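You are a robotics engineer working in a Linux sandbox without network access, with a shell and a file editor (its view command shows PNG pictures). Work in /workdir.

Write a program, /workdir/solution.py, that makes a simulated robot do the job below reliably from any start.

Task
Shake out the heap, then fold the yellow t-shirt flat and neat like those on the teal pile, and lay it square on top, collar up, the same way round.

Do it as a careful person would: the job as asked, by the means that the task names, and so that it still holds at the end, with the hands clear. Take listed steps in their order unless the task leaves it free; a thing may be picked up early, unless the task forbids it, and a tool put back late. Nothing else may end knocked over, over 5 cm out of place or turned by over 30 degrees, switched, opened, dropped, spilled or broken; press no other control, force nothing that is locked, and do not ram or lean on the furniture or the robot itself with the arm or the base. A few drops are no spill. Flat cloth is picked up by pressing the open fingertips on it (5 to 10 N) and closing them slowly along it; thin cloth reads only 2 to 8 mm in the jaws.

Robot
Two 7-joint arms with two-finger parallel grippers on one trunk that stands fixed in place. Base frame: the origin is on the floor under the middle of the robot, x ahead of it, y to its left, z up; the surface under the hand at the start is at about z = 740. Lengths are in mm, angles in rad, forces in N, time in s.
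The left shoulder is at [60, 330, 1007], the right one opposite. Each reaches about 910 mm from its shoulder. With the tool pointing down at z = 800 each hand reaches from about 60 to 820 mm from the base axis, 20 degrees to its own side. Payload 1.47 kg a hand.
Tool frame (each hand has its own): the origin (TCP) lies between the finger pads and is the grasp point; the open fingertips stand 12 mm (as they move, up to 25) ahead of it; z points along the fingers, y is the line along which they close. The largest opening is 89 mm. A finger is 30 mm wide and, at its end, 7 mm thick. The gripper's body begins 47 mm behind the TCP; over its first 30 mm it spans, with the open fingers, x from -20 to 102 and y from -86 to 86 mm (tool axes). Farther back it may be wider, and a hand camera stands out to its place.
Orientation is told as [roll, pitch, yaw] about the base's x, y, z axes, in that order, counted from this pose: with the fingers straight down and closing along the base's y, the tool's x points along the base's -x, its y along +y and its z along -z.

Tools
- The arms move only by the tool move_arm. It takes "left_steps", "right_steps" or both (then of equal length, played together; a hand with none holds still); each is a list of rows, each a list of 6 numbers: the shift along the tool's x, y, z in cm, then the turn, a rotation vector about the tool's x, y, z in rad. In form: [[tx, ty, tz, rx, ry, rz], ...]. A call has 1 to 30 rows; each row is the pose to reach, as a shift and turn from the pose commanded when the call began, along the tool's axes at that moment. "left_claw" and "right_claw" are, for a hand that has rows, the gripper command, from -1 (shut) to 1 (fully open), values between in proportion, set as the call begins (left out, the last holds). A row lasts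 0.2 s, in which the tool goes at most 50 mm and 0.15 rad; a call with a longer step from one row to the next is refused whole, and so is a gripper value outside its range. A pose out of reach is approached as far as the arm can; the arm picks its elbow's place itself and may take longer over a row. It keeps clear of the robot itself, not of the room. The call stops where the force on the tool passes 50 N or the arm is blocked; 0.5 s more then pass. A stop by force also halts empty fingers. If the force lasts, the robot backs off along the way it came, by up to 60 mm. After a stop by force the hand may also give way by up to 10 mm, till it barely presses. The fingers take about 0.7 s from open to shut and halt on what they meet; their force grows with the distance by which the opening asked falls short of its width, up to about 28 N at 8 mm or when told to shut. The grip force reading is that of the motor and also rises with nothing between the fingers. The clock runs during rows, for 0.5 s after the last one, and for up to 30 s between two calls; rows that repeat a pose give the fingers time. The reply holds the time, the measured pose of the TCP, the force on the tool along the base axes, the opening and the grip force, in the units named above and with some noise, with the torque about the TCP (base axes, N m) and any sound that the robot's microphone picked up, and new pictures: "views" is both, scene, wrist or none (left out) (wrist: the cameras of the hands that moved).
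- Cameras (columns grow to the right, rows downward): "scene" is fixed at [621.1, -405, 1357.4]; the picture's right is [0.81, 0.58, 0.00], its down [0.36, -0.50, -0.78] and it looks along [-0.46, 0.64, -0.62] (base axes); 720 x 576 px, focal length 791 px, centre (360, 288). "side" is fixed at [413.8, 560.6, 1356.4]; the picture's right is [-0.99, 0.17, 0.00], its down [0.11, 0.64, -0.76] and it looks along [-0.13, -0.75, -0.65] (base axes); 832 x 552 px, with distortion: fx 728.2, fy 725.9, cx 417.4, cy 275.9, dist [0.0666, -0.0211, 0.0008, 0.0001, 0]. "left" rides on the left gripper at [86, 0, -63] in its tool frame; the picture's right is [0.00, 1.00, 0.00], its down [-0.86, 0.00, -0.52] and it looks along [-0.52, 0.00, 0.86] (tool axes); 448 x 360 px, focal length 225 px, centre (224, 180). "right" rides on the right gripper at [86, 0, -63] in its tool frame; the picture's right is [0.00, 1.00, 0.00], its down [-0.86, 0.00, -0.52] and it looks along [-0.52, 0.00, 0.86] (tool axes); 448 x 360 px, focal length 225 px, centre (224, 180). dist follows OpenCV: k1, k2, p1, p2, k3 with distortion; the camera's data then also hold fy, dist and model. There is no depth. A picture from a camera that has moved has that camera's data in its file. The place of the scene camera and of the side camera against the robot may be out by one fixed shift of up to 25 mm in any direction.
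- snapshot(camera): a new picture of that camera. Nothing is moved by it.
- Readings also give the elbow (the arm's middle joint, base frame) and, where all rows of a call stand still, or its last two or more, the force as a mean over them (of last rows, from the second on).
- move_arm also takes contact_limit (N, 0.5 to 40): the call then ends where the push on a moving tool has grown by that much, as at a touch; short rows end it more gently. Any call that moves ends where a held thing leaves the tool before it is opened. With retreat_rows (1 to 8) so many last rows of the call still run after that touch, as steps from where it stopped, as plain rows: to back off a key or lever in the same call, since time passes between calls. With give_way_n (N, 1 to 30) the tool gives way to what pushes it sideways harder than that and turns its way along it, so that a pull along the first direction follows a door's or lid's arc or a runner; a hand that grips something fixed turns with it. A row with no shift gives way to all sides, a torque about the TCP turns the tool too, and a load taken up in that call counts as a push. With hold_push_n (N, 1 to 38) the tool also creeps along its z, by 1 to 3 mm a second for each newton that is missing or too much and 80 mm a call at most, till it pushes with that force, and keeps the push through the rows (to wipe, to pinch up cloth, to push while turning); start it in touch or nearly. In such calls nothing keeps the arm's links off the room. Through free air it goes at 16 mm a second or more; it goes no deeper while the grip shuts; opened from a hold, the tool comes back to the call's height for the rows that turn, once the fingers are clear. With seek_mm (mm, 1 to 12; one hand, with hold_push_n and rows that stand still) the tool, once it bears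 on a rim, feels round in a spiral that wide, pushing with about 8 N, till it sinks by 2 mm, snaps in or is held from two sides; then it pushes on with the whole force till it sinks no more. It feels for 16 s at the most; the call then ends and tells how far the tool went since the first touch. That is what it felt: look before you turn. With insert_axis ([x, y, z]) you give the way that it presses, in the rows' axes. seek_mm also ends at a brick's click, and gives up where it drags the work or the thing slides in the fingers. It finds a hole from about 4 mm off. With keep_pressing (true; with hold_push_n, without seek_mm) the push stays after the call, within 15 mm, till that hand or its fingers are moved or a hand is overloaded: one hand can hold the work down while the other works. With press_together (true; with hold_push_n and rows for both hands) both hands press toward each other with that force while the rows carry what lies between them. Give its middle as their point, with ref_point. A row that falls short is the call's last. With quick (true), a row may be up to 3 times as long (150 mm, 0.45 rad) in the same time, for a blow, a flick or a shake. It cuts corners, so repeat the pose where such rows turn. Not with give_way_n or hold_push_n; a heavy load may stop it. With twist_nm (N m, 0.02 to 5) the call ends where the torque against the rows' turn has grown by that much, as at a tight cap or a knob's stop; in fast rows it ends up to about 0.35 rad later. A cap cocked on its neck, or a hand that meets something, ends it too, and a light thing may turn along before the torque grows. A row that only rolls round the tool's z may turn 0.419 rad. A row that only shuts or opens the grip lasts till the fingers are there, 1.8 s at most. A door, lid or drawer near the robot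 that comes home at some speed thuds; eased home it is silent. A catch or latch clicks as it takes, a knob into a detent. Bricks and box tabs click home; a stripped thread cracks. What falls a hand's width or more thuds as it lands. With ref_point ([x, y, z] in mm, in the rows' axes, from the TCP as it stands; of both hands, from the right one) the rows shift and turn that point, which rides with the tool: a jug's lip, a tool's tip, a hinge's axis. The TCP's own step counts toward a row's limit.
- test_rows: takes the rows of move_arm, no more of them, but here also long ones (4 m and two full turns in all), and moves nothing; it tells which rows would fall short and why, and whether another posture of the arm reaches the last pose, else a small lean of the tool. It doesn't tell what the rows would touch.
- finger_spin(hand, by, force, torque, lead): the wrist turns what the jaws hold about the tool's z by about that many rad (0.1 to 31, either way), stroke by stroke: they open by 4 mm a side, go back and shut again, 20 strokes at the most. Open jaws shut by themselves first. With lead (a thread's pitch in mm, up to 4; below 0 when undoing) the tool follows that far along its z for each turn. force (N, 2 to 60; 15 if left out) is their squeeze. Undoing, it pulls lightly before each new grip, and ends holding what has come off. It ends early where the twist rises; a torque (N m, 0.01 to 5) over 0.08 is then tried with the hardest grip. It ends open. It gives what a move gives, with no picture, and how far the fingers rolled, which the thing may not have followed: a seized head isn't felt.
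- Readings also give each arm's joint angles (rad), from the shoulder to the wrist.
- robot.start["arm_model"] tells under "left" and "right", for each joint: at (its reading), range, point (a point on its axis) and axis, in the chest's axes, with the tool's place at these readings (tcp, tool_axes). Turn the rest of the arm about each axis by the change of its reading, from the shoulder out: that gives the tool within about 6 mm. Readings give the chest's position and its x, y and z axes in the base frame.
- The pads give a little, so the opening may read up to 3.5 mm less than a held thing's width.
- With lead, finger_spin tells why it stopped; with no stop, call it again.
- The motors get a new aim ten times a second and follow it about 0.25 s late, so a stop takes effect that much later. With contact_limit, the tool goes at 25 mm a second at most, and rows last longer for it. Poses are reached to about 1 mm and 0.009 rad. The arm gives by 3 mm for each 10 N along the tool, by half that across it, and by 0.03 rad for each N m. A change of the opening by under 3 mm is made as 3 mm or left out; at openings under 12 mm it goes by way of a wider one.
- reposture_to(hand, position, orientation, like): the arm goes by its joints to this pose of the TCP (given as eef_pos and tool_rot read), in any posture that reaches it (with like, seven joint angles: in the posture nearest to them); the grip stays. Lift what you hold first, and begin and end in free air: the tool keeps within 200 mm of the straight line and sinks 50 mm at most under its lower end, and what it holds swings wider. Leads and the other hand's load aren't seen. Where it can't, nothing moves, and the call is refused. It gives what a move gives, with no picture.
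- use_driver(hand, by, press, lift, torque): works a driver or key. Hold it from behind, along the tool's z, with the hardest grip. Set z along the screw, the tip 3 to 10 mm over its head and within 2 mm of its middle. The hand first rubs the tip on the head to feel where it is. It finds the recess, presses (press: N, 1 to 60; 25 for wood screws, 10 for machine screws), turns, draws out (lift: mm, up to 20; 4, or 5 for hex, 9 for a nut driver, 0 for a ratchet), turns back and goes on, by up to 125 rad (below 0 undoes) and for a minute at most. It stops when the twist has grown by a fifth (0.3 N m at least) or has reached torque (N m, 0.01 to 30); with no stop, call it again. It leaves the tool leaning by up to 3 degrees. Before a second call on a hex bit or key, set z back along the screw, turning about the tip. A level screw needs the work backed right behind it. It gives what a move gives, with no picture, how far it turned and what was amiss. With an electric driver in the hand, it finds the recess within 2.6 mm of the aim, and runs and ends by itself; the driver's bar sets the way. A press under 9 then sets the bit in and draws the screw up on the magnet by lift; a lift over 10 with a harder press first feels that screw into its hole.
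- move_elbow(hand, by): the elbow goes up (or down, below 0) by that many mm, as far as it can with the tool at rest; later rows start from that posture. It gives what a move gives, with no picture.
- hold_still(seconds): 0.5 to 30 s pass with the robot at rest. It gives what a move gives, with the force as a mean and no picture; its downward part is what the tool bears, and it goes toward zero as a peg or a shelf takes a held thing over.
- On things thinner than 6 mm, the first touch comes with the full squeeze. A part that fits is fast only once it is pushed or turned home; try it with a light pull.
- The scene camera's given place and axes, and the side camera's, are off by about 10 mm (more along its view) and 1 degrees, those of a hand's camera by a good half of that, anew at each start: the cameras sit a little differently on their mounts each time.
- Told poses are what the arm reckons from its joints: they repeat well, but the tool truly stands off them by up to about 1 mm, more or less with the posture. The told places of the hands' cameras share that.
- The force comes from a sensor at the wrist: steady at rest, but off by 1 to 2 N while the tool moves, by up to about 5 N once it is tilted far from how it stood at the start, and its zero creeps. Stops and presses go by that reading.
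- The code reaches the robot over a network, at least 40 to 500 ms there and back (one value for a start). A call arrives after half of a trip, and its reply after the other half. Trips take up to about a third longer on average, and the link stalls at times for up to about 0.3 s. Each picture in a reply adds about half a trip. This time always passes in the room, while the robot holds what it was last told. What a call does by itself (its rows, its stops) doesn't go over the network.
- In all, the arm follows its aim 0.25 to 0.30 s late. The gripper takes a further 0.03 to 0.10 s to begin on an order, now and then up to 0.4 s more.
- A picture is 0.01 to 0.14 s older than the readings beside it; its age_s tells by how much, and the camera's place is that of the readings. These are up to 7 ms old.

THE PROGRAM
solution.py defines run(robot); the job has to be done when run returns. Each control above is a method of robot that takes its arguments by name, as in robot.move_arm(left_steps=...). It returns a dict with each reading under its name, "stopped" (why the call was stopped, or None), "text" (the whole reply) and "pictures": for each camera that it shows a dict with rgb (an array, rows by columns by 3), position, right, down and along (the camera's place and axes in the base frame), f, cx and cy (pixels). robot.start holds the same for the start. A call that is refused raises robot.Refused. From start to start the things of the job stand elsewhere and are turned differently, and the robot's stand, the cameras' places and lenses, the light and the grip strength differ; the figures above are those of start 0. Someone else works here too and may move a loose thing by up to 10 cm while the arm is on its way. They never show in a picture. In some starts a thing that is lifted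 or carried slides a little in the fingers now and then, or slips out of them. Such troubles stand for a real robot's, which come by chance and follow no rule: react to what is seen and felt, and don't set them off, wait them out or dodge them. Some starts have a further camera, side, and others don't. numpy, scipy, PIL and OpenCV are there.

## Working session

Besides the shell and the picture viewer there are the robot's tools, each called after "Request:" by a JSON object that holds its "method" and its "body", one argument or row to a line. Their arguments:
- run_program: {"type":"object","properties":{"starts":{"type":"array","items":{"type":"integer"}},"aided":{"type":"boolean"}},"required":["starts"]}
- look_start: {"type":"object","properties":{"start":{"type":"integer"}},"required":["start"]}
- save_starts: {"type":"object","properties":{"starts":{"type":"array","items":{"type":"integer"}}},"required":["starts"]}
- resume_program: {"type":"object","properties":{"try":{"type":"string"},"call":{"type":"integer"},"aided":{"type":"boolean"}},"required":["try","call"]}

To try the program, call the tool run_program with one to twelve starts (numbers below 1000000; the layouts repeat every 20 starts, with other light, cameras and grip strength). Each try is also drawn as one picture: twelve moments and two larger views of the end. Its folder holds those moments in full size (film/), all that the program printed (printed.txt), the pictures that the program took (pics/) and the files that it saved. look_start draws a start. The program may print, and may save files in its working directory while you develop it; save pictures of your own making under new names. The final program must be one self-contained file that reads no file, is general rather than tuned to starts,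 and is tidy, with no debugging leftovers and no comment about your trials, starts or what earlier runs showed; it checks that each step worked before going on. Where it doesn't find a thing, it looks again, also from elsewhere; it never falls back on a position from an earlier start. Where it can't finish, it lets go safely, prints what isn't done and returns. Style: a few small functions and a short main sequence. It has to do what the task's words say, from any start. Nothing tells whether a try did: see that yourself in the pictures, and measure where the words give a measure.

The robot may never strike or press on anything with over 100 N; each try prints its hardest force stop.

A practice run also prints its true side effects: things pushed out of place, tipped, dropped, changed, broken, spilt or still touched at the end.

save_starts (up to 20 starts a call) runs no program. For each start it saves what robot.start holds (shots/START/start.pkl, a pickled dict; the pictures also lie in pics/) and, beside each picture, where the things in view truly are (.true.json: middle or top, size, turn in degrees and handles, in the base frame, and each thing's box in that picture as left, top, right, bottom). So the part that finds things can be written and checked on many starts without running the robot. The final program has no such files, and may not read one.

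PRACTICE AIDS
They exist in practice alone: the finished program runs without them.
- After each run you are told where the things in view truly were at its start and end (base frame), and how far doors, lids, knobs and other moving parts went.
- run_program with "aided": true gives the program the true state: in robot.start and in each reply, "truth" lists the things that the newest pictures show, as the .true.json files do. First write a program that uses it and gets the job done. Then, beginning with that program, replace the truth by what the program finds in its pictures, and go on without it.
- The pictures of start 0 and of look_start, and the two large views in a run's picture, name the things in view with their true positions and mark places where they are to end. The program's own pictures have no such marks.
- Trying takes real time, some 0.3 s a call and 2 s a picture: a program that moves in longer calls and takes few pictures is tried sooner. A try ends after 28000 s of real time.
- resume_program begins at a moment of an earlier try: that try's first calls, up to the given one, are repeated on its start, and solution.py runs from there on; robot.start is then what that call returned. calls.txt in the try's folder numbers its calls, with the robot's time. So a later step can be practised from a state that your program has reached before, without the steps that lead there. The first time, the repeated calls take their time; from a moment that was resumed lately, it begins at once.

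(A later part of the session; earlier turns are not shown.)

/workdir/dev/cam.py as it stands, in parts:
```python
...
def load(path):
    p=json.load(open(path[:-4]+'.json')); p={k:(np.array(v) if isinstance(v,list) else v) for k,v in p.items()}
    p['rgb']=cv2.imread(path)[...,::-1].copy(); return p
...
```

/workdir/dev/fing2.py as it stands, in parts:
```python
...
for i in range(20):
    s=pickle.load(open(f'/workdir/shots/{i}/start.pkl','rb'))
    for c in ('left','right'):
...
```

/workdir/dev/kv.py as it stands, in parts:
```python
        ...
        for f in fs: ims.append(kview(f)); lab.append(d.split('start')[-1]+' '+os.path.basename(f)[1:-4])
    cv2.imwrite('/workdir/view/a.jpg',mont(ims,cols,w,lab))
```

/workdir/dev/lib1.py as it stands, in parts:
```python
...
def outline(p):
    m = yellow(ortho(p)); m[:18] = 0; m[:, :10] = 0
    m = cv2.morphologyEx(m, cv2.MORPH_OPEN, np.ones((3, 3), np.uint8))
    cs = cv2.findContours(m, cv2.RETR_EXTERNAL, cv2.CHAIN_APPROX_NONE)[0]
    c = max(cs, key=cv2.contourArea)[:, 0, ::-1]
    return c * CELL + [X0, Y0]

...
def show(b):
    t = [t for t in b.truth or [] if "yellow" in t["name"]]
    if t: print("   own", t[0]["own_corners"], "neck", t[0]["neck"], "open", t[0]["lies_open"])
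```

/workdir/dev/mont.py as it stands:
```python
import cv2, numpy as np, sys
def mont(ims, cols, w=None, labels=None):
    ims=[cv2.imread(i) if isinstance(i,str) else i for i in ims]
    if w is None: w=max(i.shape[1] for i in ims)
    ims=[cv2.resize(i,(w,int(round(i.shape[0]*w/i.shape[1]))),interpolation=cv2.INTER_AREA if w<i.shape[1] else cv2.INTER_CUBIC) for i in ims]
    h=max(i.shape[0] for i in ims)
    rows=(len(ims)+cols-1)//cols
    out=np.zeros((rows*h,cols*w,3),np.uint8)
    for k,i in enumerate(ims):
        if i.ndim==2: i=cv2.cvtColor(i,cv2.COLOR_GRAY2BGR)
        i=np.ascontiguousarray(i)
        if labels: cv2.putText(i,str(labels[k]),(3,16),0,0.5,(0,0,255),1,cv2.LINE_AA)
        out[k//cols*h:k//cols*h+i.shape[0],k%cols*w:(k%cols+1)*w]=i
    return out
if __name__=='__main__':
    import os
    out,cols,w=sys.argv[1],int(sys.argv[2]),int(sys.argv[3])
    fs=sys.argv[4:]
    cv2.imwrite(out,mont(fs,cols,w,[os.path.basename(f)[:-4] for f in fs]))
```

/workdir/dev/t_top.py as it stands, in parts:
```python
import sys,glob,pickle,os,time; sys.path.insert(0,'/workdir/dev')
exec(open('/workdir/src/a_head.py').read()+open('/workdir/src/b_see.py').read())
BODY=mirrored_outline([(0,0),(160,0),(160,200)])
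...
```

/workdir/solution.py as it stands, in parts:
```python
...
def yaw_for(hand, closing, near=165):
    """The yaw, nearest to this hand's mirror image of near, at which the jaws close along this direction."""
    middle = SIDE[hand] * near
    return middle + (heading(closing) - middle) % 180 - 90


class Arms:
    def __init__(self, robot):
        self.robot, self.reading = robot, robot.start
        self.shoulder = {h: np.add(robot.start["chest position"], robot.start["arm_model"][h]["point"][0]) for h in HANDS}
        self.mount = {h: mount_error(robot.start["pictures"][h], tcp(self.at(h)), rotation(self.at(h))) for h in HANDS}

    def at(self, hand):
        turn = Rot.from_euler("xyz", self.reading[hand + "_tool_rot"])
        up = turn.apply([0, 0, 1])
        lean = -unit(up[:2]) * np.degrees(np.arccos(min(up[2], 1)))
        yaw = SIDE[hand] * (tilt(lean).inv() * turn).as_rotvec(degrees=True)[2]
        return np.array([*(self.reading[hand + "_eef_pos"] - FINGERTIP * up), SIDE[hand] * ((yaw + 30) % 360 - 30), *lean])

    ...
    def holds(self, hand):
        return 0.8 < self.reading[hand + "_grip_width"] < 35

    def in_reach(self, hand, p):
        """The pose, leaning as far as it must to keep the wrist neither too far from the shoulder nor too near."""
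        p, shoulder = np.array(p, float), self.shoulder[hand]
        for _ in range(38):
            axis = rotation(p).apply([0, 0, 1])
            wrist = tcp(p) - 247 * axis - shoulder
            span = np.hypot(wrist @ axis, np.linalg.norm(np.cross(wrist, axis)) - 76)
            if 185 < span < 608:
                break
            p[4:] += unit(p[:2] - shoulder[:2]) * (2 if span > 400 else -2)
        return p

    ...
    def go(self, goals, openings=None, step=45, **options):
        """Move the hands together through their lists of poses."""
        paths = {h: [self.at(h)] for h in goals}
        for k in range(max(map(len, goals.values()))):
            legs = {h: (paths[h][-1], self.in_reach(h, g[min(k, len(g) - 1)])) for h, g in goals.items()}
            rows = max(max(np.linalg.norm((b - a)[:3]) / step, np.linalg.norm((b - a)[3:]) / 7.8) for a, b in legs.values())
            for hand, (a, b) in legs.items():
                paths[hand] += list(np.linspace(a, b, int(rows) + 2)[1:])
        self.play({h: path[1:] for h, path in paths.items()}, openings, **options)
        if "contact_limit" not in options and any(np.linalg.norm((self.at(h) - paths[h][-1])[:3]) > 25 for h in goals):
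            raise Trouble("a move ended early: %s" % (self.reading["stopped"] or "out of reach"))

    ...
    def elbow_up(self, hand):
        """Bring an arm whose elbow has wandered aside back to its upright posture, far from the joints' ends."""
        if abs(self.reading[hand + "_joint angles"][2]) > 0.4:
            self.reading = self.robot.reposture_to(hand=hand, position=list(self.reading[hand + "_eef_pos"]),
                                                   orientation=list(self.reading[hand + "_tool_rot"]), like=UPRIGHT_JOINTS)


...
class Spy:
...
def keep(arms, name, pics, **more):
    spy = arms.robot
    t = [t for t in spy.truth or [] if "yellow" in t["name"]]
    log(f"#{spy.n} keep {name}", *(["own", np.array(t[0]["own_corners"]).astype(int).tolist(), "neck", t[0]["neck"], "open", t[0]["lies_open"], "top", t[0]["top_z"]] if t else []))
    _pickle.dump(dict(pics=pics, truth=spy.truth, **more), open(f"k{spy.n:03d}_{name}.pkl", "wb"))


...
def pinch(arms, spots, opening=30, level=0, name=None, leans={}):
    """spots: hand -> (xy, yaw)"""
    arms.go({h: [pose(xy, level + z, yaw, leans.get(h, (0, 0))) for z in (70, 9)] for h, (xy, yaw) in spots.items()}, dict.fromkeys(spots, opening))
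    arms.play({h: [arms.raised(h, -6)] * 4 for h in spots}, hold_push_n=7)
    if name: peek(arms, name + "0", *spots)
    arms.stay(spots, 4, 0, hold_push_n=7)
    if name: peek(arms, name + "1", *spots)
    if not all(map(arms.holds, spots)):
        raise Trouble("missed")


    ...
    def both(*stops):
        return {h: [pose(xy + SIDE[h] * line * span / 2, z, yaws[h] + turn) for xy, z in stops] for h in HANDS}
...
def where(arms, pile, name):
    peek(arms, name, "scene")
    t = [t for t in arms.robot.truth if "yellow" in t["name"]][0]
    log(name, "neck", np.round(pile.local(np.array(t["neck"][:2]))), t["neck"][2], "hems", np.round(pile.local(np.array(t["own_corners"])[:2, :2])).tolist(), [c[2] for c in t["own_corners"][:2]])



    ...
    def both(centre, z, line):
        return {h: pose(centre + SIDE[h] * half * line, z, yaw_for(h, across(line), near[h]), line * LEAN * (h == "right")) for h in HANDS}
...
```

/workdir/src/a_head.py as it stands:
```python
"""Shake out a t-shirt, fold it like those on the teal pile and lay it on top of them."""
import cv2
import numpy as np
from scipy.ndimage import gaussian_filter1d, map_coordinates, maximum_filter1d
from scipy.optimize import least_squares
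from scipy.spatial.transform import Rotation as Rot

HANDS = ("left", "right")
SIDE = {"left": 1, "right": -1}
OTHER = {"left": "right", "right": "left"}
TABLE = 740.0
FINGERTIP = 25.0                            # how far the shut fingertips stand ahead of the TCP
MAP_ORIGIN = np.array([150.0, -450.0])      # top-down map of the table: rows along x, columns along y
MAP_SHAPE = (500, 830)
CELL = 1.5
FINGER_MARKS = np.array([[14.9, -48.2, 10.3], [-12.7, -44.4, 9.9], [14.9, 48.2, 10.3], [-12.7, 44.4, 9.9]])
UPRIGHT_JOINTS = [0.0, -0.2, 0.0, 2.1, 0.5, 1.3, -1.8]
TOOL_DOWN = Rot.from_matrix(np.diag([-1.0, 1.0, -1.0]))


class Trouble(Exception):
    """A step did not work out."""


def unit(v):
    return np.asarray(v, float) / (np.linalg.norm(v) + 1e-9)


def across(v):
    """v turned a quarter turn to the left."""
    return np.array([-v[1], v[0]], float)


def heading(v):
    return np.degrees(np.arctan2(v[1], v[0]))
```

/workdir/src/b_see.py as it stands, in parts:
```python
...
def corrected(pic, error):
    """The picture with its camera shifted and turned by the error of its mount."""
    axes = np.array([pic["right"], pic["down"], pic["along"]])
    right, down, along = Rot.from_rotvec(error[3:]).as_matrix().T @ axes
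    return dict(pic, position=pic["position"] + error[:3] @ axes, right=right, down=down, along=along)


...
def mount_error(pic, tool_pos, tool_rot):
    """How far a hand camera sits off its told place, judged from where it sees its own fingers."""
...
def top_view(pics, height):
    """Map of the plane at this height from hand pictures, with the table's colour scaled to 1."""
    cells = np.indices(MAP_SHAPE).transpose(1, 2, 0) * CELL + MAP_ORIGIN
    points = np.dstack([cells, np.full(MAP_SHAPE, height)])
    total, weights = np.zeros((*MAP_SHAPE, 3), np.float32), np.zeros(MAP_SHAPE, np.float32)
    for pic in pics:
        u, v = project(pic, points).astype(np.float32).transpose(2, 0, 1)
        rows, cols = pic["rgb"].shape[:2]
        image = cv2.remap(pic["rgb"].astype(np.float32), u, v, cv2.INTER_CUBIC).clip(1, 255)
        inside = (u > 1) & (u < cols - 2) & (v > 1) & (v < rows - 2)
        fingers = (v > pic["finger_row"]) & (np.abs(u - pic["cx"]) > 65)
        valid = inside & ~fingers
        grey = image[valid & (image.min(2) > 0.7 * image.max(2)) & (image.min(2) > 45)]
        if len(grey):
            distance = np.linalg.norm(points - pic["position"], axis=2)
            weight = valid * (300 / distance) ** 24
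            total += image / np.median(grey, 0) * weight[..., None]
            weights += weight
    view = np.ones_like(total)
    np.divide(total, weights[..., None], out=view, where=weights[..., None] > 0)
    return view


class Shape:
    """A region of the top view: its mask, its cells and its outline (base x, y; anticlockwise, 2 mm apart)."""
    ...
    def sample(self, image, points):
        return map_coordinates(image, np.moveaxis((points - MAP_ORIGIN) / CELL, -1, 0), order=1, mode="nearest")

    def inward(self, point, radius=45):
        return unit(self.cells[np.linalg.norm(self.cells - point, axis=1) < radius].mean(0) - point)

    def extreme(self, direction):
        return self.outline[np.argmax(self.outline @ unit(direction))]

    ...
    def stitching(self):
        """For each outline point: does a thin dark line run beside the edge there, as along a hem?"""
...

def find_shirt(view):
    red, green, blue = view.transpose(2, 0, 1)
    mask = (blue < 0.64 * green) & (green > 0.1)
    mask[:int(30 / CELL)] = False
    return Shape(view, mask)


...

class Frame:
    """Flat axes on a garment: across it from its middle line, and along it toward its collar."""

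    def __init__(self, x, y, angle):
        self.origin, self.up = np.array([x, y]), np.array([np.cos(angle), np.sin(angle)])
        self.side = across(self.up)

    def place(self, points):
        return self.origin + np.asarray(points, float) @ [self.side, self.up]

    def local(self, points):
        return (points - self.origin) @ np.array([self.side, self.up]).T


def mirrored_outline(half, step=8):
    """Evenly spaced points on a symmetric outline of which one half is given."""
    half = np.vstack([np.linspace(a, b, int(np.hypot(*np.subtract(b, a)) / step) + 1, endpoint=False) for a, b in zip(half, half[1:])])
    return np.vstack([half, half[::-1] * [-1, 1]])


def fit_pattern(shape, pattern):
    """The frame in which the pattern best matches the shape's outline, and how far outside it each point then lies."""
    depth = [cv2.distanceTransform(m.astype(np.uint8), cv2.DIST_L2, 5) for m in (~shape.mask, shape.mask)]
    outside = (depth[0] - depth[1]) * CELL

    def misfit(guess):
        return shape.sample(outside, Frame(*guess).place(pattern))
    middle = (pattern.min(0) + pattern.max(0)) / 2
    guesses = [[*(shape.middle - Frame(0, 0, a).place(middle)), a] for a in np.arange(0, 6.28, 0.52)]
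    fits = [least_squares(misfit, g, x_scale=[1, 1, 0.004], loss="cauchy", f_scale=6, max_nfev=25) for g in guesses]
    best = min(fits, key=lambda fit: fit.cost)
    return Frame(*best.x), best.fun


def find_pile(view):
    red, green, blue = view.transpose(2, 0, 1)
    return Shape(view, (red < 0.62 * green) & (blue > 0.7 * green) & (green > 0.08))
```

```bash
cd /workdir; mkdir -p old; cp src/*.py dev/spy.py old/
python3 - <<'E'
s=open('src/b_see.py').read()
s=s[:s.index('def find_shirt(view):')]
s+='''class Frame:
    """Flat axes on a garment: across it from its middle line, and along it toward its collar."""

    def __init__(self, x, y, angle):
        self.origin, self.angle = np.array([x, y]), angle
        self.up = np.array([np.cos(angle), np.sin(angle)])
        self.side = across(self.up)

    def place(self, points):
        return self.origin + np.asarray(points, float) @ [self.side, self.up]

    def local(self, points):
        return (points - self.origin) @ np.array([self.side, self.up]).T


def find_shirt(view):
    red, green, blue = view.transpose(2, 0, 1)
    return Shape(view, (blue < 0.64 * green) & (green > 0.1))


def find_pile(view):
    red, green, blue = view.transpose(2, 0, 1)
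    return Shape(view, (red < 0.62 * green) & (blue > 0.7 * green) & (green > 0.08))


def shows_print(shirt):
    """Is the green print on the chest in view?"""
    red, green, blue = shirt.view[shirt.mask].T
    return np.sum(red / green < 0.75 * np.median(red / green)) * CELL ** 2 > 400


def find_hem(shirt):
    """The two corners with the longest straight stitched edge between them; the shirt lies to its left."""
    stitched, corners, count = shirt.stitching(), shirt.corners(), len(shirt.outline)
    best, best_score = None, 130
    for i in corners:
        for j in corners:
            path = np.arange(i, i + (j - i) % count + 1) % count
            a, b = shirt.outline[i], shirt.outline[j]
            length = np.linalg.norm(b - a)
            if not 260 < length < 360 or np.abs((shirt.outline[path] - a) @ across(unit(b - a))).max() > 35:
                continue
            score = stitched[path].sum() * shirt.STEP - (len(path) * shirt.STEP - length)
            if score > best_score:
                best, best_score = (a, b), score
    return best


def find_collar(shirt):
    """The shirt's frame, if its collar and both shoulders lie open along the outline."""
    count = len(shirt.outline)
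    runs = shirt.outline[(np.arange(count)[:, None] + np.arange(-66, 67)) % count] @ [1, 1j]
    middles, chords = (runs[:, 0] + runs[:, -1]) / 2, runs[:, -1] - runs[:, 0]
    local = (runs - middles[:, None]) * np.exp(-1j * np.angle(chords))[:, None]
    to_hem = np.interp(np.abs(local.real), *NECKLINE.T) + local.imag
    error = np.where(np.abs(chords) > 225, to_hem.std(1), np.inf)
    best = np.argmin(error)
    angle = np.angle(chords[best]) - np.pi / 2
    origin = middles[best] - to_hem[best].mean() * np.exp(1j * angle)
    return Frame(origin.real, origin.imag, angle) if error[best] < 3.5 else None


def fit_body(shirt, frame, sides=(1, -1)):
    """The frame refined on hem, side seams and shoulders of these sides, and the worst gap to the flat shirt."""
    depth = [cv2.distanceTransform(m.astype(np.uint8), cv2.DIST_L2, 5) for m in (~shirt.mask, shirt.mask)]
    half = np.vstack([np.linspace(a, b, 12) for line in (HEMLINE, NECKLINE) for a, b in zip(line, line[1:])])
    pattern = np.vstack([half * [s, 1] for s in sides])

    def misfit(guess):
        return shirt.sample((depth[0] - depth[1]) * CELL, Frame(*guess).place(pattern))
    fit = least_squares(misfit, [*frame.origin, frame.angle], x_scale=[1, 1, 0.004], loss="cauchy", f_scale=6)
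    return Frame(*fit.x), np.abs(fit.fun).max()


def fit_box(shape, frame):
    """The frame in the middle of the rectangle that best matches the outline, turned about like the given one,
    the rectangle's size, and how far the shape sticks out at its sides."""
    def misfit(guess):
        return (np.abs(Frame(*guess[:3]).local(shape.outline)) - guess[3:] / 2).max(1)
    first = [*shape.middle, frame.angle, *np.sqrt(12) * frame.local(shape.cells).std(0)]
    fit = least_squares(misfit, first, x_scale=[1, 1, 0.01, 1, 1], loss="cauchy", f_scale=5)
    box = Frame(*fit.x[:3])
    return box, fit.x[3:], np.abs(box.local(shape.outline)[:, 0]).max() - fit.x[3] / 2
'''
s=s.replace('''    view = np.ones_like(total)
    np.divide(total, weights[..., None], out=view, where=weights[..., None] > 0)
''','''    view = np.ones_like(total)
    np.divide(total, weights[..., None], out=view, where=(weights > 0)[..., None] & (cells[..., :1] > TABLE_EDGE))
''').replace('pic["finger_row"]','FINGER_ROW').replace("np.full(MAP_SHAPE, height)","np.full(MAP_SHAPE, TABLE + height)").replace("Map of the plane at this height from","Map of the plane at this height over the table from")
open('src/b_see.py','w').write(s)
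s=open('src/a_head.py').read()
s=s[:s.index('TABLE = 740')]+'''
# Lengths are in mm, heights count from the table's top.
TABLE = 740.0
TABLE_EDGE = 182.0
WORK = np.array([450.0, 25.0])              # middle of the free table that both hands reach
AHEAD, LEFT = np.array([1.0, 0.0]), np.array([0.0, 1.0])

# Halves of the flat shirt's outline: across from its middle line, and up from its hem.
HEMLINE = np.array([[0, 0], [80, 0], [159, 0], [159, 100], [159, 200]])
NECKLINE = np.array([[0, 414], [25, 419], [47, 428], [70, 417], [130, 391]])
FLAT_AREA = 140000.0
FOLDED = np.array([190.0, 228.0])           # width and length of a folded shirt
PILE_TOP = 42.0

MAP_ORIGIN = np.array([150.0, -450.0])      # top-down map of the table: rows along x, columns along y
MAP_SHAPE = (500, 830)
CELL = 1.5

FINGERTIP = 25.0                            # how far the shut fingertips stand ahead of the TCP
FINGER_MARKS = np.array([[14.9, -48.2, 10.3], [-12.7, -44.4, 9.9], [14.9, 48.2, 10.3], [-12.7, 44.4, 9.9]])
FINGER_ROW = 208                            # the open fingers hide the sides of a hand picture below this row
UPRIGHT_JOINTS = [0.0, -0.2, 0.0, 2.1, 0.5, 1.3, -1.8]
TOOL_DOWN = Rot.from_matrix(np.diag([-1.0, 1.0, -1.0]))
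TIME_LIMIT = 1500.0


'''+s[s.index('class Trouble'):].rstrip()+'''


def distance(a, b):
    return np.linalg.norm(np.subtract(a, b), axis=-1)
'''
open('src/a_head.py','w').write(s)
E
cat > src/c_move.py <<'E'


# ---------------------------------------------------------------- moving
# A pose is [x, y, height, yaw, lean_x, lean_y]: the place of the shut fingertips, and in degrees the hand's
# turn and the lean of its fingers from straight down. A stage gives a pose for one hand or for both.

def pose(xy, height, yaw=0, lean=(0, 0)):
    return np.array([*xy, height, yaw, *lean], float)


def shifted(stage, xy=(0, 0), up=0):
    return {hand: p + pose(xy, up) for hand, p in stage.items()}


def tilt(lean):
    return Rot.from_rotvec([lean[1], -lean[0], 0], degrees=True)


def rotation(p):
    return tilt(p[4:]) * Rot.from_euler("z", p[3], degrees=True) * TOOL_DOWN


def tcp(p):
    return p[:3] + [0, 0, TABLE] - rotation(p).apply([0, 0, FINGERTIP])


def yaw_for(hand, closing, near=165):
    """The yaw, nearest to this hand's mirror image of near, at which the jaws close along this direction."""
    middle = SIDE[hand] * near
    return middle + (heading(closing) - middle) % 180 - 90


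def stand_by(hand):
    return {hand: pose((360, SIDE[hand] * 430), 280, SIDE[hand] * 90)}


class Arms:
    def __init__(self, robot):
        self.robot, self.reading = robot, robot.start
        self.shoulder = {h: np.add(robot.start["chest position"], robot.start["arm_model"][h]["point"][0]) for h in HANDS}
        self.mount = {h: mount_error(robot.start["pictures"][h], tcp(p), rotation(p)) for h, p in self.at().items()}

    def at(self, hands=HANDS):
        """The stage at which these hands stand."""
        stage = {}
        for hand in hands:
            turn = Rot.from_euler("xyz", self.reading[hand + "_tool_rot"])
            back = turn.apply([0, 0, 1])
            lean = -unit(back[:2]) * np.degrees(np.arccos(np.clip(back[2], -1, 1)))
            yaw = SIDE[hand] * (tilt(lean).inv() * turn).as_rotvec(degrees=True)[2]
            x, y, z = self.reading[hand + "_eef_pos"] - FINGERTIP * back
            stage[hand] = pose((x, y), z - TABLE, SIDE[hand] * ((yaw + 20) % 360 - 20), lean)
        return stage

    def holds(self, hand):
        return 0.8 < self.reading[hand + "_grip_width"] < 25

    def reach(self, hand, xy):
        return distance(xy, self.shoulder[hand][:2])

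    def share(self, a, b):
        """Which hand takes which of two points, so that neither has to reach far."""
        return dict(zip(HANDS, min((a, b), (b, a), key=lambda pair: max(map(self.reach, HANDS, pair)))))

    def in_reach(self, hand, p):
        """The pose, leaning as far as it must to keep the wrist neither too far from the shoulder nor too near."""
        p, outward = p.copy(), unit(p[:2] - self.shoulder[hand][:2])
        for _ in range(45):
            axis = rotation(p).apply([0, 0, 1])
            wrist = tcp(p) - 247 * axis - self.shoulder[hand]
            span = np.hypot(wrist @ axis, np.linalg.norm(np.cross(wrist, axis)) - 76)
            if 185 < span < 618:
                break
            p[4:] += 2 * unit(outward * (75 if span > 400 else -75) - p[4:])
        return p

    def play(self, stages, opening=None, **options):
        """One row for each stage."""
        for first in range(0, len(stages), 30):
            for hand, here in self.at(stages[0]).items():
                back, path = rotation(here).inv(), [stage[hand] for stage in stages[first:first + 30]]
                options[hand + "_steps"] = [np.r_[back.apply(tcp(p) - tcp(here)) / 10, (back * rotation(p)).as_rotvec()].tolist() for p in path]
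                if opening is not None:
                    options[hand + "_claw"] = opening / 44.5 - 1
            try:
                self.reading = self.robot.move_arm(**options)
            except self.robot.Refused as refusal:
                raise Trouble("a move was refused: %s" % refusal)
            if self.reading["stopped"]:
                break
        if "contact_limit" not in options and "hold_push_n" not in options:
            if any(distance(p[:3], stages[-1][h][:3]) > 25 for h, p in self.at(stages[0]).items()):
                raise Trouble("a move ended early: %s" % (self.reading["stopped"] or "out of reach"))

    def go(self, *stages, step=45, **options):
        """Move through the stages in straight lines."""
        path = [self.at(stages[0])]
        for stage in stages:
            legs = {h: (path[-1][h], self.in_reach(h, p)) for h, p in stage.items()}
            rows = 1 + int(max(max(distance(a[:3], b[:3]) / step, (abs(b[3] - a[3]) + distance(a[4:], b[4:])) / 8) for a, b in legs.values()))
            path += [{h: a + (b - a) * (k + 1) / rows for h, (a, b) in legs.items()} for k in range(rows)]
        self.play(path[1:], **options)

    def check_hold(self, hands):
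        if not all(map(self.holds, hands)):
            raise Trouble("the cloth is not in the fingers")

    def picture(self, hand):
        return corrected(self.robot.snapshot(camera=hand)["pictures"][hand], self.mount[hand])

    def elbow_up(self, hand):
        """Bring an arm whose elbow has wandered aside back to its upright posture, far from the joints' ends."""
        if abs(self.reading[hand + "_joint angles"][2]) > 0.4:
            with contextlib.suppress(self.robot.Refused):
                self.reading = self.robot.reposture_to(hand=hand, position=list(self.reading[hand + "_eef_pos"]),
                                                       orientation=list(self.reading[hand + "_tool_rot"]), like=UPRIGHT_JOINTS)


def look(arms, places, plane, height=400):
    """Top view from the cameras of the hands, held over these places; a hand without a place stands by."""
    stage = stand_by("left") | stand_by("right")
    for hand, xy in places.items():
        stage[hand] = pose(xy + SIDE[hand] * 28 * LEFT, height - 119, SIDE[hand] * 90, -SIDE[hand] * 31 * LEFT)
    arms.go(stage, opening=89)
    for hand in HANDS:
        arms.elbow_up(hand)
    return top_view([arms.picture(hand) for hand in places], plane)


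def pair_over(middle, apart):
    return {h: middle + SIDE[h] * apart / 2 * LEFT for h in HANDS}


def pinch(arms, stage, opening=30):
    """Press the open fingertips on the cloth at these poses and close them along it."""
    arms.go(shifted(stage, up=70), shifted(stage, up=9), opening=opening)
    close_on_cloth(arms, stage)


def close_on_cloth(arms, hands):
    arms.play([shifted(arms.at(hands), up=-6)] * 4, hold_push_n=7)
    arms.play([arms.at(hands)] * 3, opening=0, hold_push_n=7)
    arms.check_hold(hands)


def release(arms, hands, onward, opening=34):
    """Open the fingers and brush on over the pinched edge, so that it lies down flat."""
    arms.play([arms.at(hands)] * 2, opening=opening)
    arms.go(shifted(arms.at(hands), 30 * onward), shifted(arms.at(hands), 40 * onward, 70), step=20)


def let_go(arms):
    """Lay down whatever is still held, and lift the hands clear."""
    holding = [h for h in HANDS if arms.holds(h)]
    for hand in HANDS:
        if hand not in holding:
            with contextlib.suppress(Trouble):
                arms.go(shifted(arms.at([hand]), up=80), stand_by(hand), opening=60)
    if holding:
        middle = np.mean(list(arms.at(holding).values()), 0)
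        with contextlib.suppress(Trouble):
            if middle[2] > 80:
                arms.go(shifted(arms.at(holding), WORK - middle[:2]), shifted(arms.at(holding), WORK - middle[:2] - 150 * AHEAD, 40 - middle[2]))
        with contextlib.suppress(Trouble):
            arms.play([arms.at(holding)] * 3, opening=60)
            arms.go(shifted(arms.at(holding), up=120))
E
cat > src/d_job.py <<'E'


# ---------------------------------------------------------------- shaking out

def locate_shirt(arms):
    for offset in ((0, 0), (0, 280), (150, 0)):
        with contextlib.suppress(Trouble):
            return find_shirt(look(arms, pair_over(WORK + offset, 570), 3, 440))
    raise Trouble("the shirt is not in view")


def pull_out(arms, point, closing):
    """Lift the shirt by one point, shake it and draw it out across the table. Returns the way it trails."""
    hand = min(HANDS, key=lambda h: arms.reach(h, point))
    yaw, way = yaw_for(hand, closing), SIDE[hand] * LEFT
    arms.go({hand: pose(point, 120, yaw)} | stand_by(OTHER[hand]), opening=44)
    arms.go({hand: pose(point, 0, yaw)}, contact_limit=3)
    close_on_cloth(arms, [hand])
    top = {hand: arms.in_reach(hand, pose(WORK - 130 * way, 540, yaw))}
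    arms.go({hand: pose(point, 350, yaw)}, top)
    arms.play([shifted(top, up=-100), top] * 2 + [top], quick=True)
    arms.check_hold([hand])
    arms.go({hand: pose(WORK - 100 * way, 400, yaw)}, {hand: pose(WORK + 250 * way, 20, yaw)})
    release(arms, [hand], way)
    return -way


def spread(arms, spots, hang, sideways=False, slack=120):
    """Hang the shirt between the hands by two spots, shake it and lay it down, drawing it toward the robot or
    sideways. Returns the way it trails."""
    first, span = unit(spots["left"] - spots["right"]), distance(*spots.values())
    line = (AHEAD if first[0] > 0 else -AHEAD) if sideways else LEFT
    trail = across(line) if sideways else AHEAD
    turn = (heading(line) - heading(first) + 180) % 360 - 180
    yaws = {h: yaw_for(h, across(first), 160 - SIDE[h] * turn / 2) for h in HANDS}
    pinch(arms, {h: pose(spots[h], 0, yaws[h]) for h in HANDS})

    def abreast(middle, height, span):
        return {h: arms.in_reach(h, pose(middle + SIDE[h] * line * span / 2, height, yaws[h] + turn)) for h in HANDS}
    top = hang + 35
    arms.go(shifted(arms.at(), up=120), abreast(WORK, top, span - 25))
    arms.go(abreast(WORK, top, min(span + slack, 580)), step=8, contact_limit=2.5)
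    span = distance(*[p[:2] for p in arms.at().values()]) - 6
    rest = abreast(WORK, top, span)
    arms.play([rest, shifted(rest, -90 * trail, 30)] * 2 + [rest] * 2, quick=True)
    arms.check_hold(HANDS)
    end = WORK - trail * (215 if sideways else 160)
    way = ((hang + 30, hang + 20), (hang - 65, hang - 65), (65, 50), (0, 5))
    arms.go(*[abreast(end + trail * back, height, span) for back, height in way])
    release(arms, HANDS, -trail)
    return trail


def spread_by_shoulders(arms, shirt, frame):
    """Lay the shirt on its face, collar toward the robot; or only half way there if the arms would have to cross."""
    facing = 1 if shows_print(shirt) else -1
    spots = {h: frame.place((facing * SIDE[h] * 135, 376)) for h in HANDS}
    if unit(spots["left"] - spots["right"]) @ LEFT > -0.35:
        return spread(arms, spots, 385)
    return spread(arms, arms.share(*spots.values()), 385, sideways=True)


def spread_by_hem(arms, a, b):
    along = unit(b - a)
    return spread(arms, arms.share(a + 18 * along + 8 * across(along), b - 18 * along + 8 * across(along)), 420, sideways=True)


def loosen(arms, shirt, trail, with_one_hand):
    """Take the shirt by the corner that trailed last, and by the end farthest from that if there is room."""
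    if distance(shirt.middle, WORK) > 220:
        return pull_out(arms, shirt.cells[np.argmin(distance(shirt.cells, shirt.middle))], AHEAD)
    tip = shirt.extreme(trail)
    a, b = (p + 16 * shirt.inward(p) for p in (tip, shirt.outline[np.argmax(distance(shirt.outline, tip))]))
    if with_one_hand or distance(a, b) < 250:
        return pull_out(arms, a, shirt.inward(tip))
    return spread(arms, arms.share(a, b), 400, slack=300)


def lies_ready(shirt, frame, gap):
    """Is the shirt smooth and on its face, with both sleeves out and its collar toward the robot?"""
    sideways = frame.local(shirt.outline)[:, 0]
    return gap < 14 and min(sideways.max(), -sideways.min()) > 185 and frame.up @ AHEAD < -0.9 and not shows_print(shirt)


def shake_out(arms):
    """Spread the shirt until it lies ready to fold. Returns it and its frame."""
    trail, aimed, blind = AHEAD, 0, 0
    while arms.reading["time_s"] < TIME_LIMIT:
        shirt = locate_shirt(arms)
        frame, hem = find_collar(shirt), find_hem(shirt)
        if frame and trail is not None:
            body, gap = fit_body(shirt, frame)
            if lies_ready(shirt, body, gap):
                return shirt, body
        if (frame or hem) and aimed < (5 if shirt.area > 0.8 * FLAT_AREA else 1):
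            trail = spread_by_shoulders(arms, shirt, frame) if frame else spread_by_hem(arms, *hem)
            aimed += 1
        else:
            trail = loosen(arms, shirt, trail, with_one_hand=blind % 4 == 0 and shirt.area < 0.4 * FLAT_AREA or blind % 4 == 3)
            aimed, blind = 0, blind + 1
    raise Trouble("the shirt does not lie flat")


# ---------------------------------------------------------------- folding

def fold_over(arms, grips, ends):
    """Pinch at one stage, carry the cloth over in an arc and lay it down at the other."""
    pinch(arms, grips)
    ways = {h: ends[h] - grips[h] for h in HANDS}
    arc = ((0.1, 0.18), (0.45, 0.42), (0.8, 0.25), (1, 0))
    arms.go(*[{h: grips[h] + part * way + pose((0, 0), rise * np.linalg.norm(way[:2])) for h, way in ways.items()} for part, rise in arc], step=30)
    arms.check_hold(HANDS)
    release(arms, HANDS, unit(sum(unit(way[:2]) for way in ways.values())))


def fold_side(arms, shirt, frame, side, sleeve_height):
    """Fold one side of the body in, with its sleeve. Returns the shirt as it then lies."""
    points = frame.local(shirt.outline) * [side, 1]
    tip = shirt.outline[np.argmax(np.where(points[:, 1] > 250, points @ [1, 0.2], 0))]
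    corner = frame.place((points[np.argmax(points @ [1, -1])] + [-8, 18]) * [side, 1])
    grips, ends = {}, {}
    for hand, spot in arms.share(corner, tip + 12 * shirt.inward(tip, 30)).items():
        out, up = frame.local(spot)
        up, height = (up, 14) if spot is corner else (up + 10, sleeve_height)
        grips[hand] = pose(spot, 0, yaw_for(hand, frame.side))
        ends[hand] = pose(frame.place((side * (FOLDED[0] + 16) - out, up)), height, grips[hand][3])
    fold_over(arms, grips, ends)
    shirt = find_shirt(look(arms, pair_over(frame.place((0, 200)), 400), 6))
    if (side * frame.local(shirt.outline)[:, 0]).max() > FOLDED[0] / 2 + 25:
        raise Trouble("a side did not stay folded")
    return shirt


def width_at(points, start, stop):
    """Where the outline's two sides lie between two lengths."""
    band = points[(points[:, 1] > start) & (points[:, 1] < stop), 0]
    return np.array([band.min(), band.max()])


def fold_hem_up(arms, strip, frame):
    """Fold the hem up toward the collar. Returns the frame in the middle of the pack, and its size."""
    box, size, sticks_out = fit_box(strip, frame)
    if abs(size[0] - FOLDED[0]) > 22 or sticks_out > 14 or size[1] < 390:
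        raise Trouble("the sides are not folded evenly")
    points = box.local(strip.outline)
    hem, collar = -size[1] / 2, points[:, 1].max()
    sides = width_at(points, hem, hem + 40)
    drift = width_at(points, collar - 120, collar - 60).mean() - sides.mean()
    spots = arms.share(*box.place(np.c_[sides + [18, -18], [hem + 8] * 2]))
    grips = {h: pose(spot, 5, yaw_for(h, box.up, 270)) for h, spot in spots.items()}
    fold_over(arms, grips, shifted(grips, drift * box.side + 2 * (collar - FOLDED[1] - hem - 26) * box.up, 23))
    pack = find_shirt(look(arms, pair_over(box.place((0, 100)), 300), 12))
    box, size, sticks_out = fit_box(pack, box)
    length = box.local(pack.outline)[:, 1].max() + size[1] / 2
    if np.abs([size[0], length] - FOLDED).max() > 22 or sticks_out > 14:
        raise Trouble("the halves do not lie on each other")
    return Frame(*box.place((0, (length - size[1]) / 2)), box.angle), np.array([size[0], length])


def fold(arms, shirt, frame):
    shirt = fold_side(arms, shirt, frame, 1, 20)
    frame, _ = fit_body(shirt, frame, sides=[-1])
    return fold_hem_up(arms, fold_side(arms, shirt, frame, -1, 30), frame)


# ---------------------------------------------------------------- stacking

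def look_at_pile(arms, middle, plane):
    return look(arms, {"left": middle + 60 * LEFT}, plane)


def locate_pile(arms):
    """The frame in the middle of the pile, seen from straight above."""
    for offset in ((-30, 490), (100, 350), (-100, 350), (50, 600)):
        with contextlib.suppress(Trouble):
            pile = find_pile(look_at_pile(arms, WORK + offset, PILE_TOP - 8))
            pile = find_pile(look_at_pile(arms, pile.middle, PILE_TOP - 8))
            return fit_box(pile, Frame(0, 0, 0))[0]
    raise Trouble("the pile is not in view")


def stack(arms, pack, size, pile):
    """Hang the pack by the corners of its fold, which turns its front up as it is laid down. A swing puts the
    collar on the far end of the pile, which the right hand cannot reach."""
    width, length = size
    hang = length - 17

    def abreast(middle, height, line):
        return {h: pose(middle + SIDE[h] * line * (width / 2 - 18), height, heading(line) + SIDE[h] * 180, 45 * line * (h == "right")) for h in HANDS}

    def over_pile(along, height):
        return abreast(pile.place((0, along)), PILE_TOP + height, pile.side)
    edge = pack.place((0, 12 - length / 2))
    pinch(arms, abreast(edge, 12, -pack.side), opening=44)
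    arms.go(*[abreast(edge + along * pack.up, height, -pack.side) for along, height in ((30, 60), (110, hang - 28), (110, hang + 70))], step=30)
    far = next(along for along in range(60, -400, -2) if arms.reach("right", over_pile(along, 0)["right"][:2]) < 888)
    arms.go(over_pile(far - 40, hang + 28), over_pile(far, hang + 25), step=30)
    arms.check_hold(HANDS)
    swing = ((-90, 0), (-180, 0), (-90, 0), (0, 0), (-20, -65), (-60, -125))
    arms.play([shifted(arms.at(), along * pile.up, up) for along, up in swing], quick=True)
    arms.go(over_pile(60 - length / 2, 40), over_pile(19 - length / 2, 12), step=20)
    arms.check_hold(HANDS)
    release(arms, HANDS, -pile.up, opening=44)


def check_stack(arms, pile):
    pack = find_shirt(look_at_pile(arms, pile.origin, PILE_TOP + 12))
    points = pile.local(pack.outline)
    edges = np.abs([points.max(0), -points.min(0)] - FOLDED / 2).max()
    if edges > 22 or fit_box(pack, pile)[2] > 14 or not shows_print(pack):
        raise Trouble("the shirt does not lie square on the pile")


def run(robot):
    arms = Arms(robot)
    while arms.reading["time_s"] < TIME_LIMIT:
        try:
            pack, size = fold(arms, *shake_out(arms))
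            pile = locate_pile(arms)
            stack(arms, pack, size, pile)
            check_stack(arms, pile)
            print("The shirt lies folded on the pile.")
            return
        except Trouble as trouble:
            print("Starting over:", trouble)
            let_go(arms)
    print("Not done: the shirt does not lie neatly folded on the pile.")
E
sed -i 's/^import cv2$/import contextlib\n\nimport cv2/' src/a_head.py
cat > dev/spy.py <<'E'


# ---- DEV
import time as _time, pickle as _pickle, os as _os, re as _re, sys as _sys


def log(*a):
    with open("log.txt", "a") as f: print(*a, file=f)


def print(*a, _p=print, **k):
    if "file" in k: return _p(*a, **k)
    log(">>>", *a)


def _tag(skip=("play", "go", "picture", "call", "top_view", "<listcomp>", "<dictcomp>", "<genexpr>", "close_on_cloth")):
    f, names = _sys._getframe(1), []
    while f and f.f_code.co_name not in ("run", "dev_run"):
        if f.f_code.co_name not in skip: names.append(f.f_code.co_name)
        f = f.f_back
    return names


class Stop(BaseException): pass
CAP = 1e9
SPY = None


class Spy:
    def __init__(self, robot):
        global SPY
        SPY = self
        self.r, self.Refused, self.n, self.t0 = robot, robot.Refused, 0, _time.time()
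        self.start = dict(robot.start)
        self.no = int(_re.search(r"start(\d+)", _os.getcwd()).group(1))
        self.truth = robot.start.get("truth")
        self.last = robot.start

    def __getattr__(self, name):
        def call(**kw):
            tag = "/".join(_tag()[:3][::-1])
            if self.last["time_s"] > CAP and tag.endswith("pinch") or _os.path.exists("/workdir/STOP"): raise Stop
            try: r = getattr(self.r, name)(**kw)
            except self.Refused as e:
                log("   REFUSED", tag, e); raise
            self.n += 1
            if r.get("truth"): self.truth = r["truth"]
            if "left_eef_pos" in r:
                self.last = r
                odd = [l for l in r["text"].split("\n") if l and not l.startswith(("left_", "right_", "time_s", "chest")) and "joints allow" not in l and "stops so far" not in l and "changed by as much" not in l]
                log(f"#{self.n} {tag} t={r['time_s']} wall={_time.time()-self.t0:.0f}", *[f"{h[0]}:{np.round(r[h+'_eef_pos']).astype(int)} w{r[h+'_grip_width']} F{np.round(r[h+'_wrist_force']).astype(int)}" for h in HANDS], *["\n      !" + l for l in odd])
                with open("full.txt", "a") as f: print(f"#{self.n} {tag.split('/')[-1]}\n" + r["text"], file=f)
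            return r
        return call


_init = Arms.__init__
def _dev_init(self, robot):
    spy = Spy(robot)
    path = f"/workdir/shots/mount_{spy.no}.pkl"
    if robot.start["time_s"] == 0:
        _init(self, spy)
        _pickle.dump((self.mount, self.shoulder), open(path, "wb"))
    else:
        self.robot = spy
        self.reading = robot.start if "left_eef_pos" in robot.start else spy.hold_still(seconds=0.5)
        self.mount, self.shoulder = _pickle.load(open(path, "rb"))
Arms.__init__ = _dev_init

_top_view = top_view
def top_view(pics, height):
    names = [n for n in _tag() if not n.startswith("look")]
    name = {"locate_shirt": "open", "fold_side": "side", "fold_hem_up": "half", "locate_pile": "pile", "check_stack": "end"}.get(names[0] if names else "", "other")
    t = [t for t in SPY.truth or [] if "yellow" in t["name"]]
    log(f"#{SPY.n} keep {name}", *(["own", np.array(t[0]["own_corners"]).astype(int).tolist(), "neck", t[0]["neck"], "open", t[0]["lies_open"], "top", t[0]["top_z"]] if t else []))
    _pickle.dump(dict(pics=pics, truth=SPY.truth, plane=height), open(f"k{SPY.n:03d}_{name}.pkl", "wb"))
    return _top_view(pics, height)


def _logged(name, show):
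    real = globals()[name]
    def call(*a, **k):
        r = real(*a, **k)
        log("   ", name, show(r))
        return r
    globals()[name] = call
_fr = lambda f: None if f is None else (np.round(f.origin).tolist(), round(np.degrees(f.angle), 1))
_logged("fit_box", lambda r: (_fr(r[0]), np.round(r[1]).tolist(), round(float(r[2]), 1)))
_logged("fit_body", lambda r: (_fr(r[0]), round(float(r[1]), 1)))
_logged("find_collar", _fr)
_logged("find_hem", lambda r: r and np.round(r).tolist())
_logged("find_shirt", lambda r: (round(r.area / FLAT_AREA, 2), np.round(r.middle).tolist()))


def peek(arms, name, *cams):
    for c in cams:
        cv2.imwrite(f"p{arms.robot.n:03d}_{name}_{c}.jpg", arms.robot.snapshot(camera=c)["pictures"][c]["rgb"][..., ::-1])


_run = run
def run(robot):
    try: (globals().get("dev_run") or _run)(robot)
    except Stop: log("STOPPED")
E
cat > dev/mk.sh <<'E'
cd /workdir; cat src/a_head.py src/b_see.py src/c_move.py src/d_job.py dev/spy.py "$@" > solution.py; python3 -m py_compile solution.py && echo ok
E
echo "CAP = 380" > dev/cap.py; sh dev/mk.sh dev/cap.py
cat > dev/t_hem.py <<'E'
import sys,glob,pickle,os,time; sys.path.insert(0,'/workdir/dev')
exec(open('/workdir/src/a_head.py').read()+open('/workdir/src/b_see.py').read())
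from mont import mont
def px(p): return tuple(int(v) for v in ((np.array(p[:2])-MAP_ORIGIN)/CELL)[::-1])
def draw(sh,truth=None):
    im=np.ascontiguousarray((sh.view[...,::-1]*170).clip(0,255).astype(np.uint8))
    st=sh.stitching(); hem=find_hem(sh); fr=find_collar(sh)
    for p,s in zip(sh.outline,st): cv2.circle(im,px(p),1 if s else 0,(255,0,0) if s else (0,0,0),-1)
    if hem is not None:
        for p in hem: cv2.circle(im,px(p),9,(255,0,255),2)
    if fr is not None:
        for s in (1,-1): cv2.circle(im,px(fr.place((135*s,376))),9,(0,160,0),2)
    for t in truth or []:
        if 'yellow' in t['name']:
            for n,q in zip('HhSsN',t['own_corners']+[t['neck']]): cv2.putText(im,n,px(q),0,.6,(0,0,220),2)
    return im
if __name__=='__main__':
    ims=[];lab=[]
    for i in range(12):
        s=pickle.load(open(f'/workdir/shots/{i}/start.pkl','rb'))
        e=mount_error(s['pictures']['right'],np.array(s['right_eef_pos']),Rot.from_euler('xyz',s['right_tool_rot'])*TOOL_DOWN)
        for f in sorted(glob.glob(f'/workdir/runs/004_start{i}/s*_right.pkl')):
            if 'trail' in f or 'heap' in f: continue
            p=pickle.load(open(f,'rb')); q=corrected(p,e); FINGER_ROW=400
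            sh=find_shirt(top_view([q],3))
            ims.append(draw(sh,p['truth'])[:360,80:530]); lab.append(f'{i} {os.path.basename(f)[5:-10]}')
    cv2.imwrite('/workdir/view/a.jpg',mont(ims,7,280,lab))
E
python3 dev/t_hem.py
```

```text
ok
```

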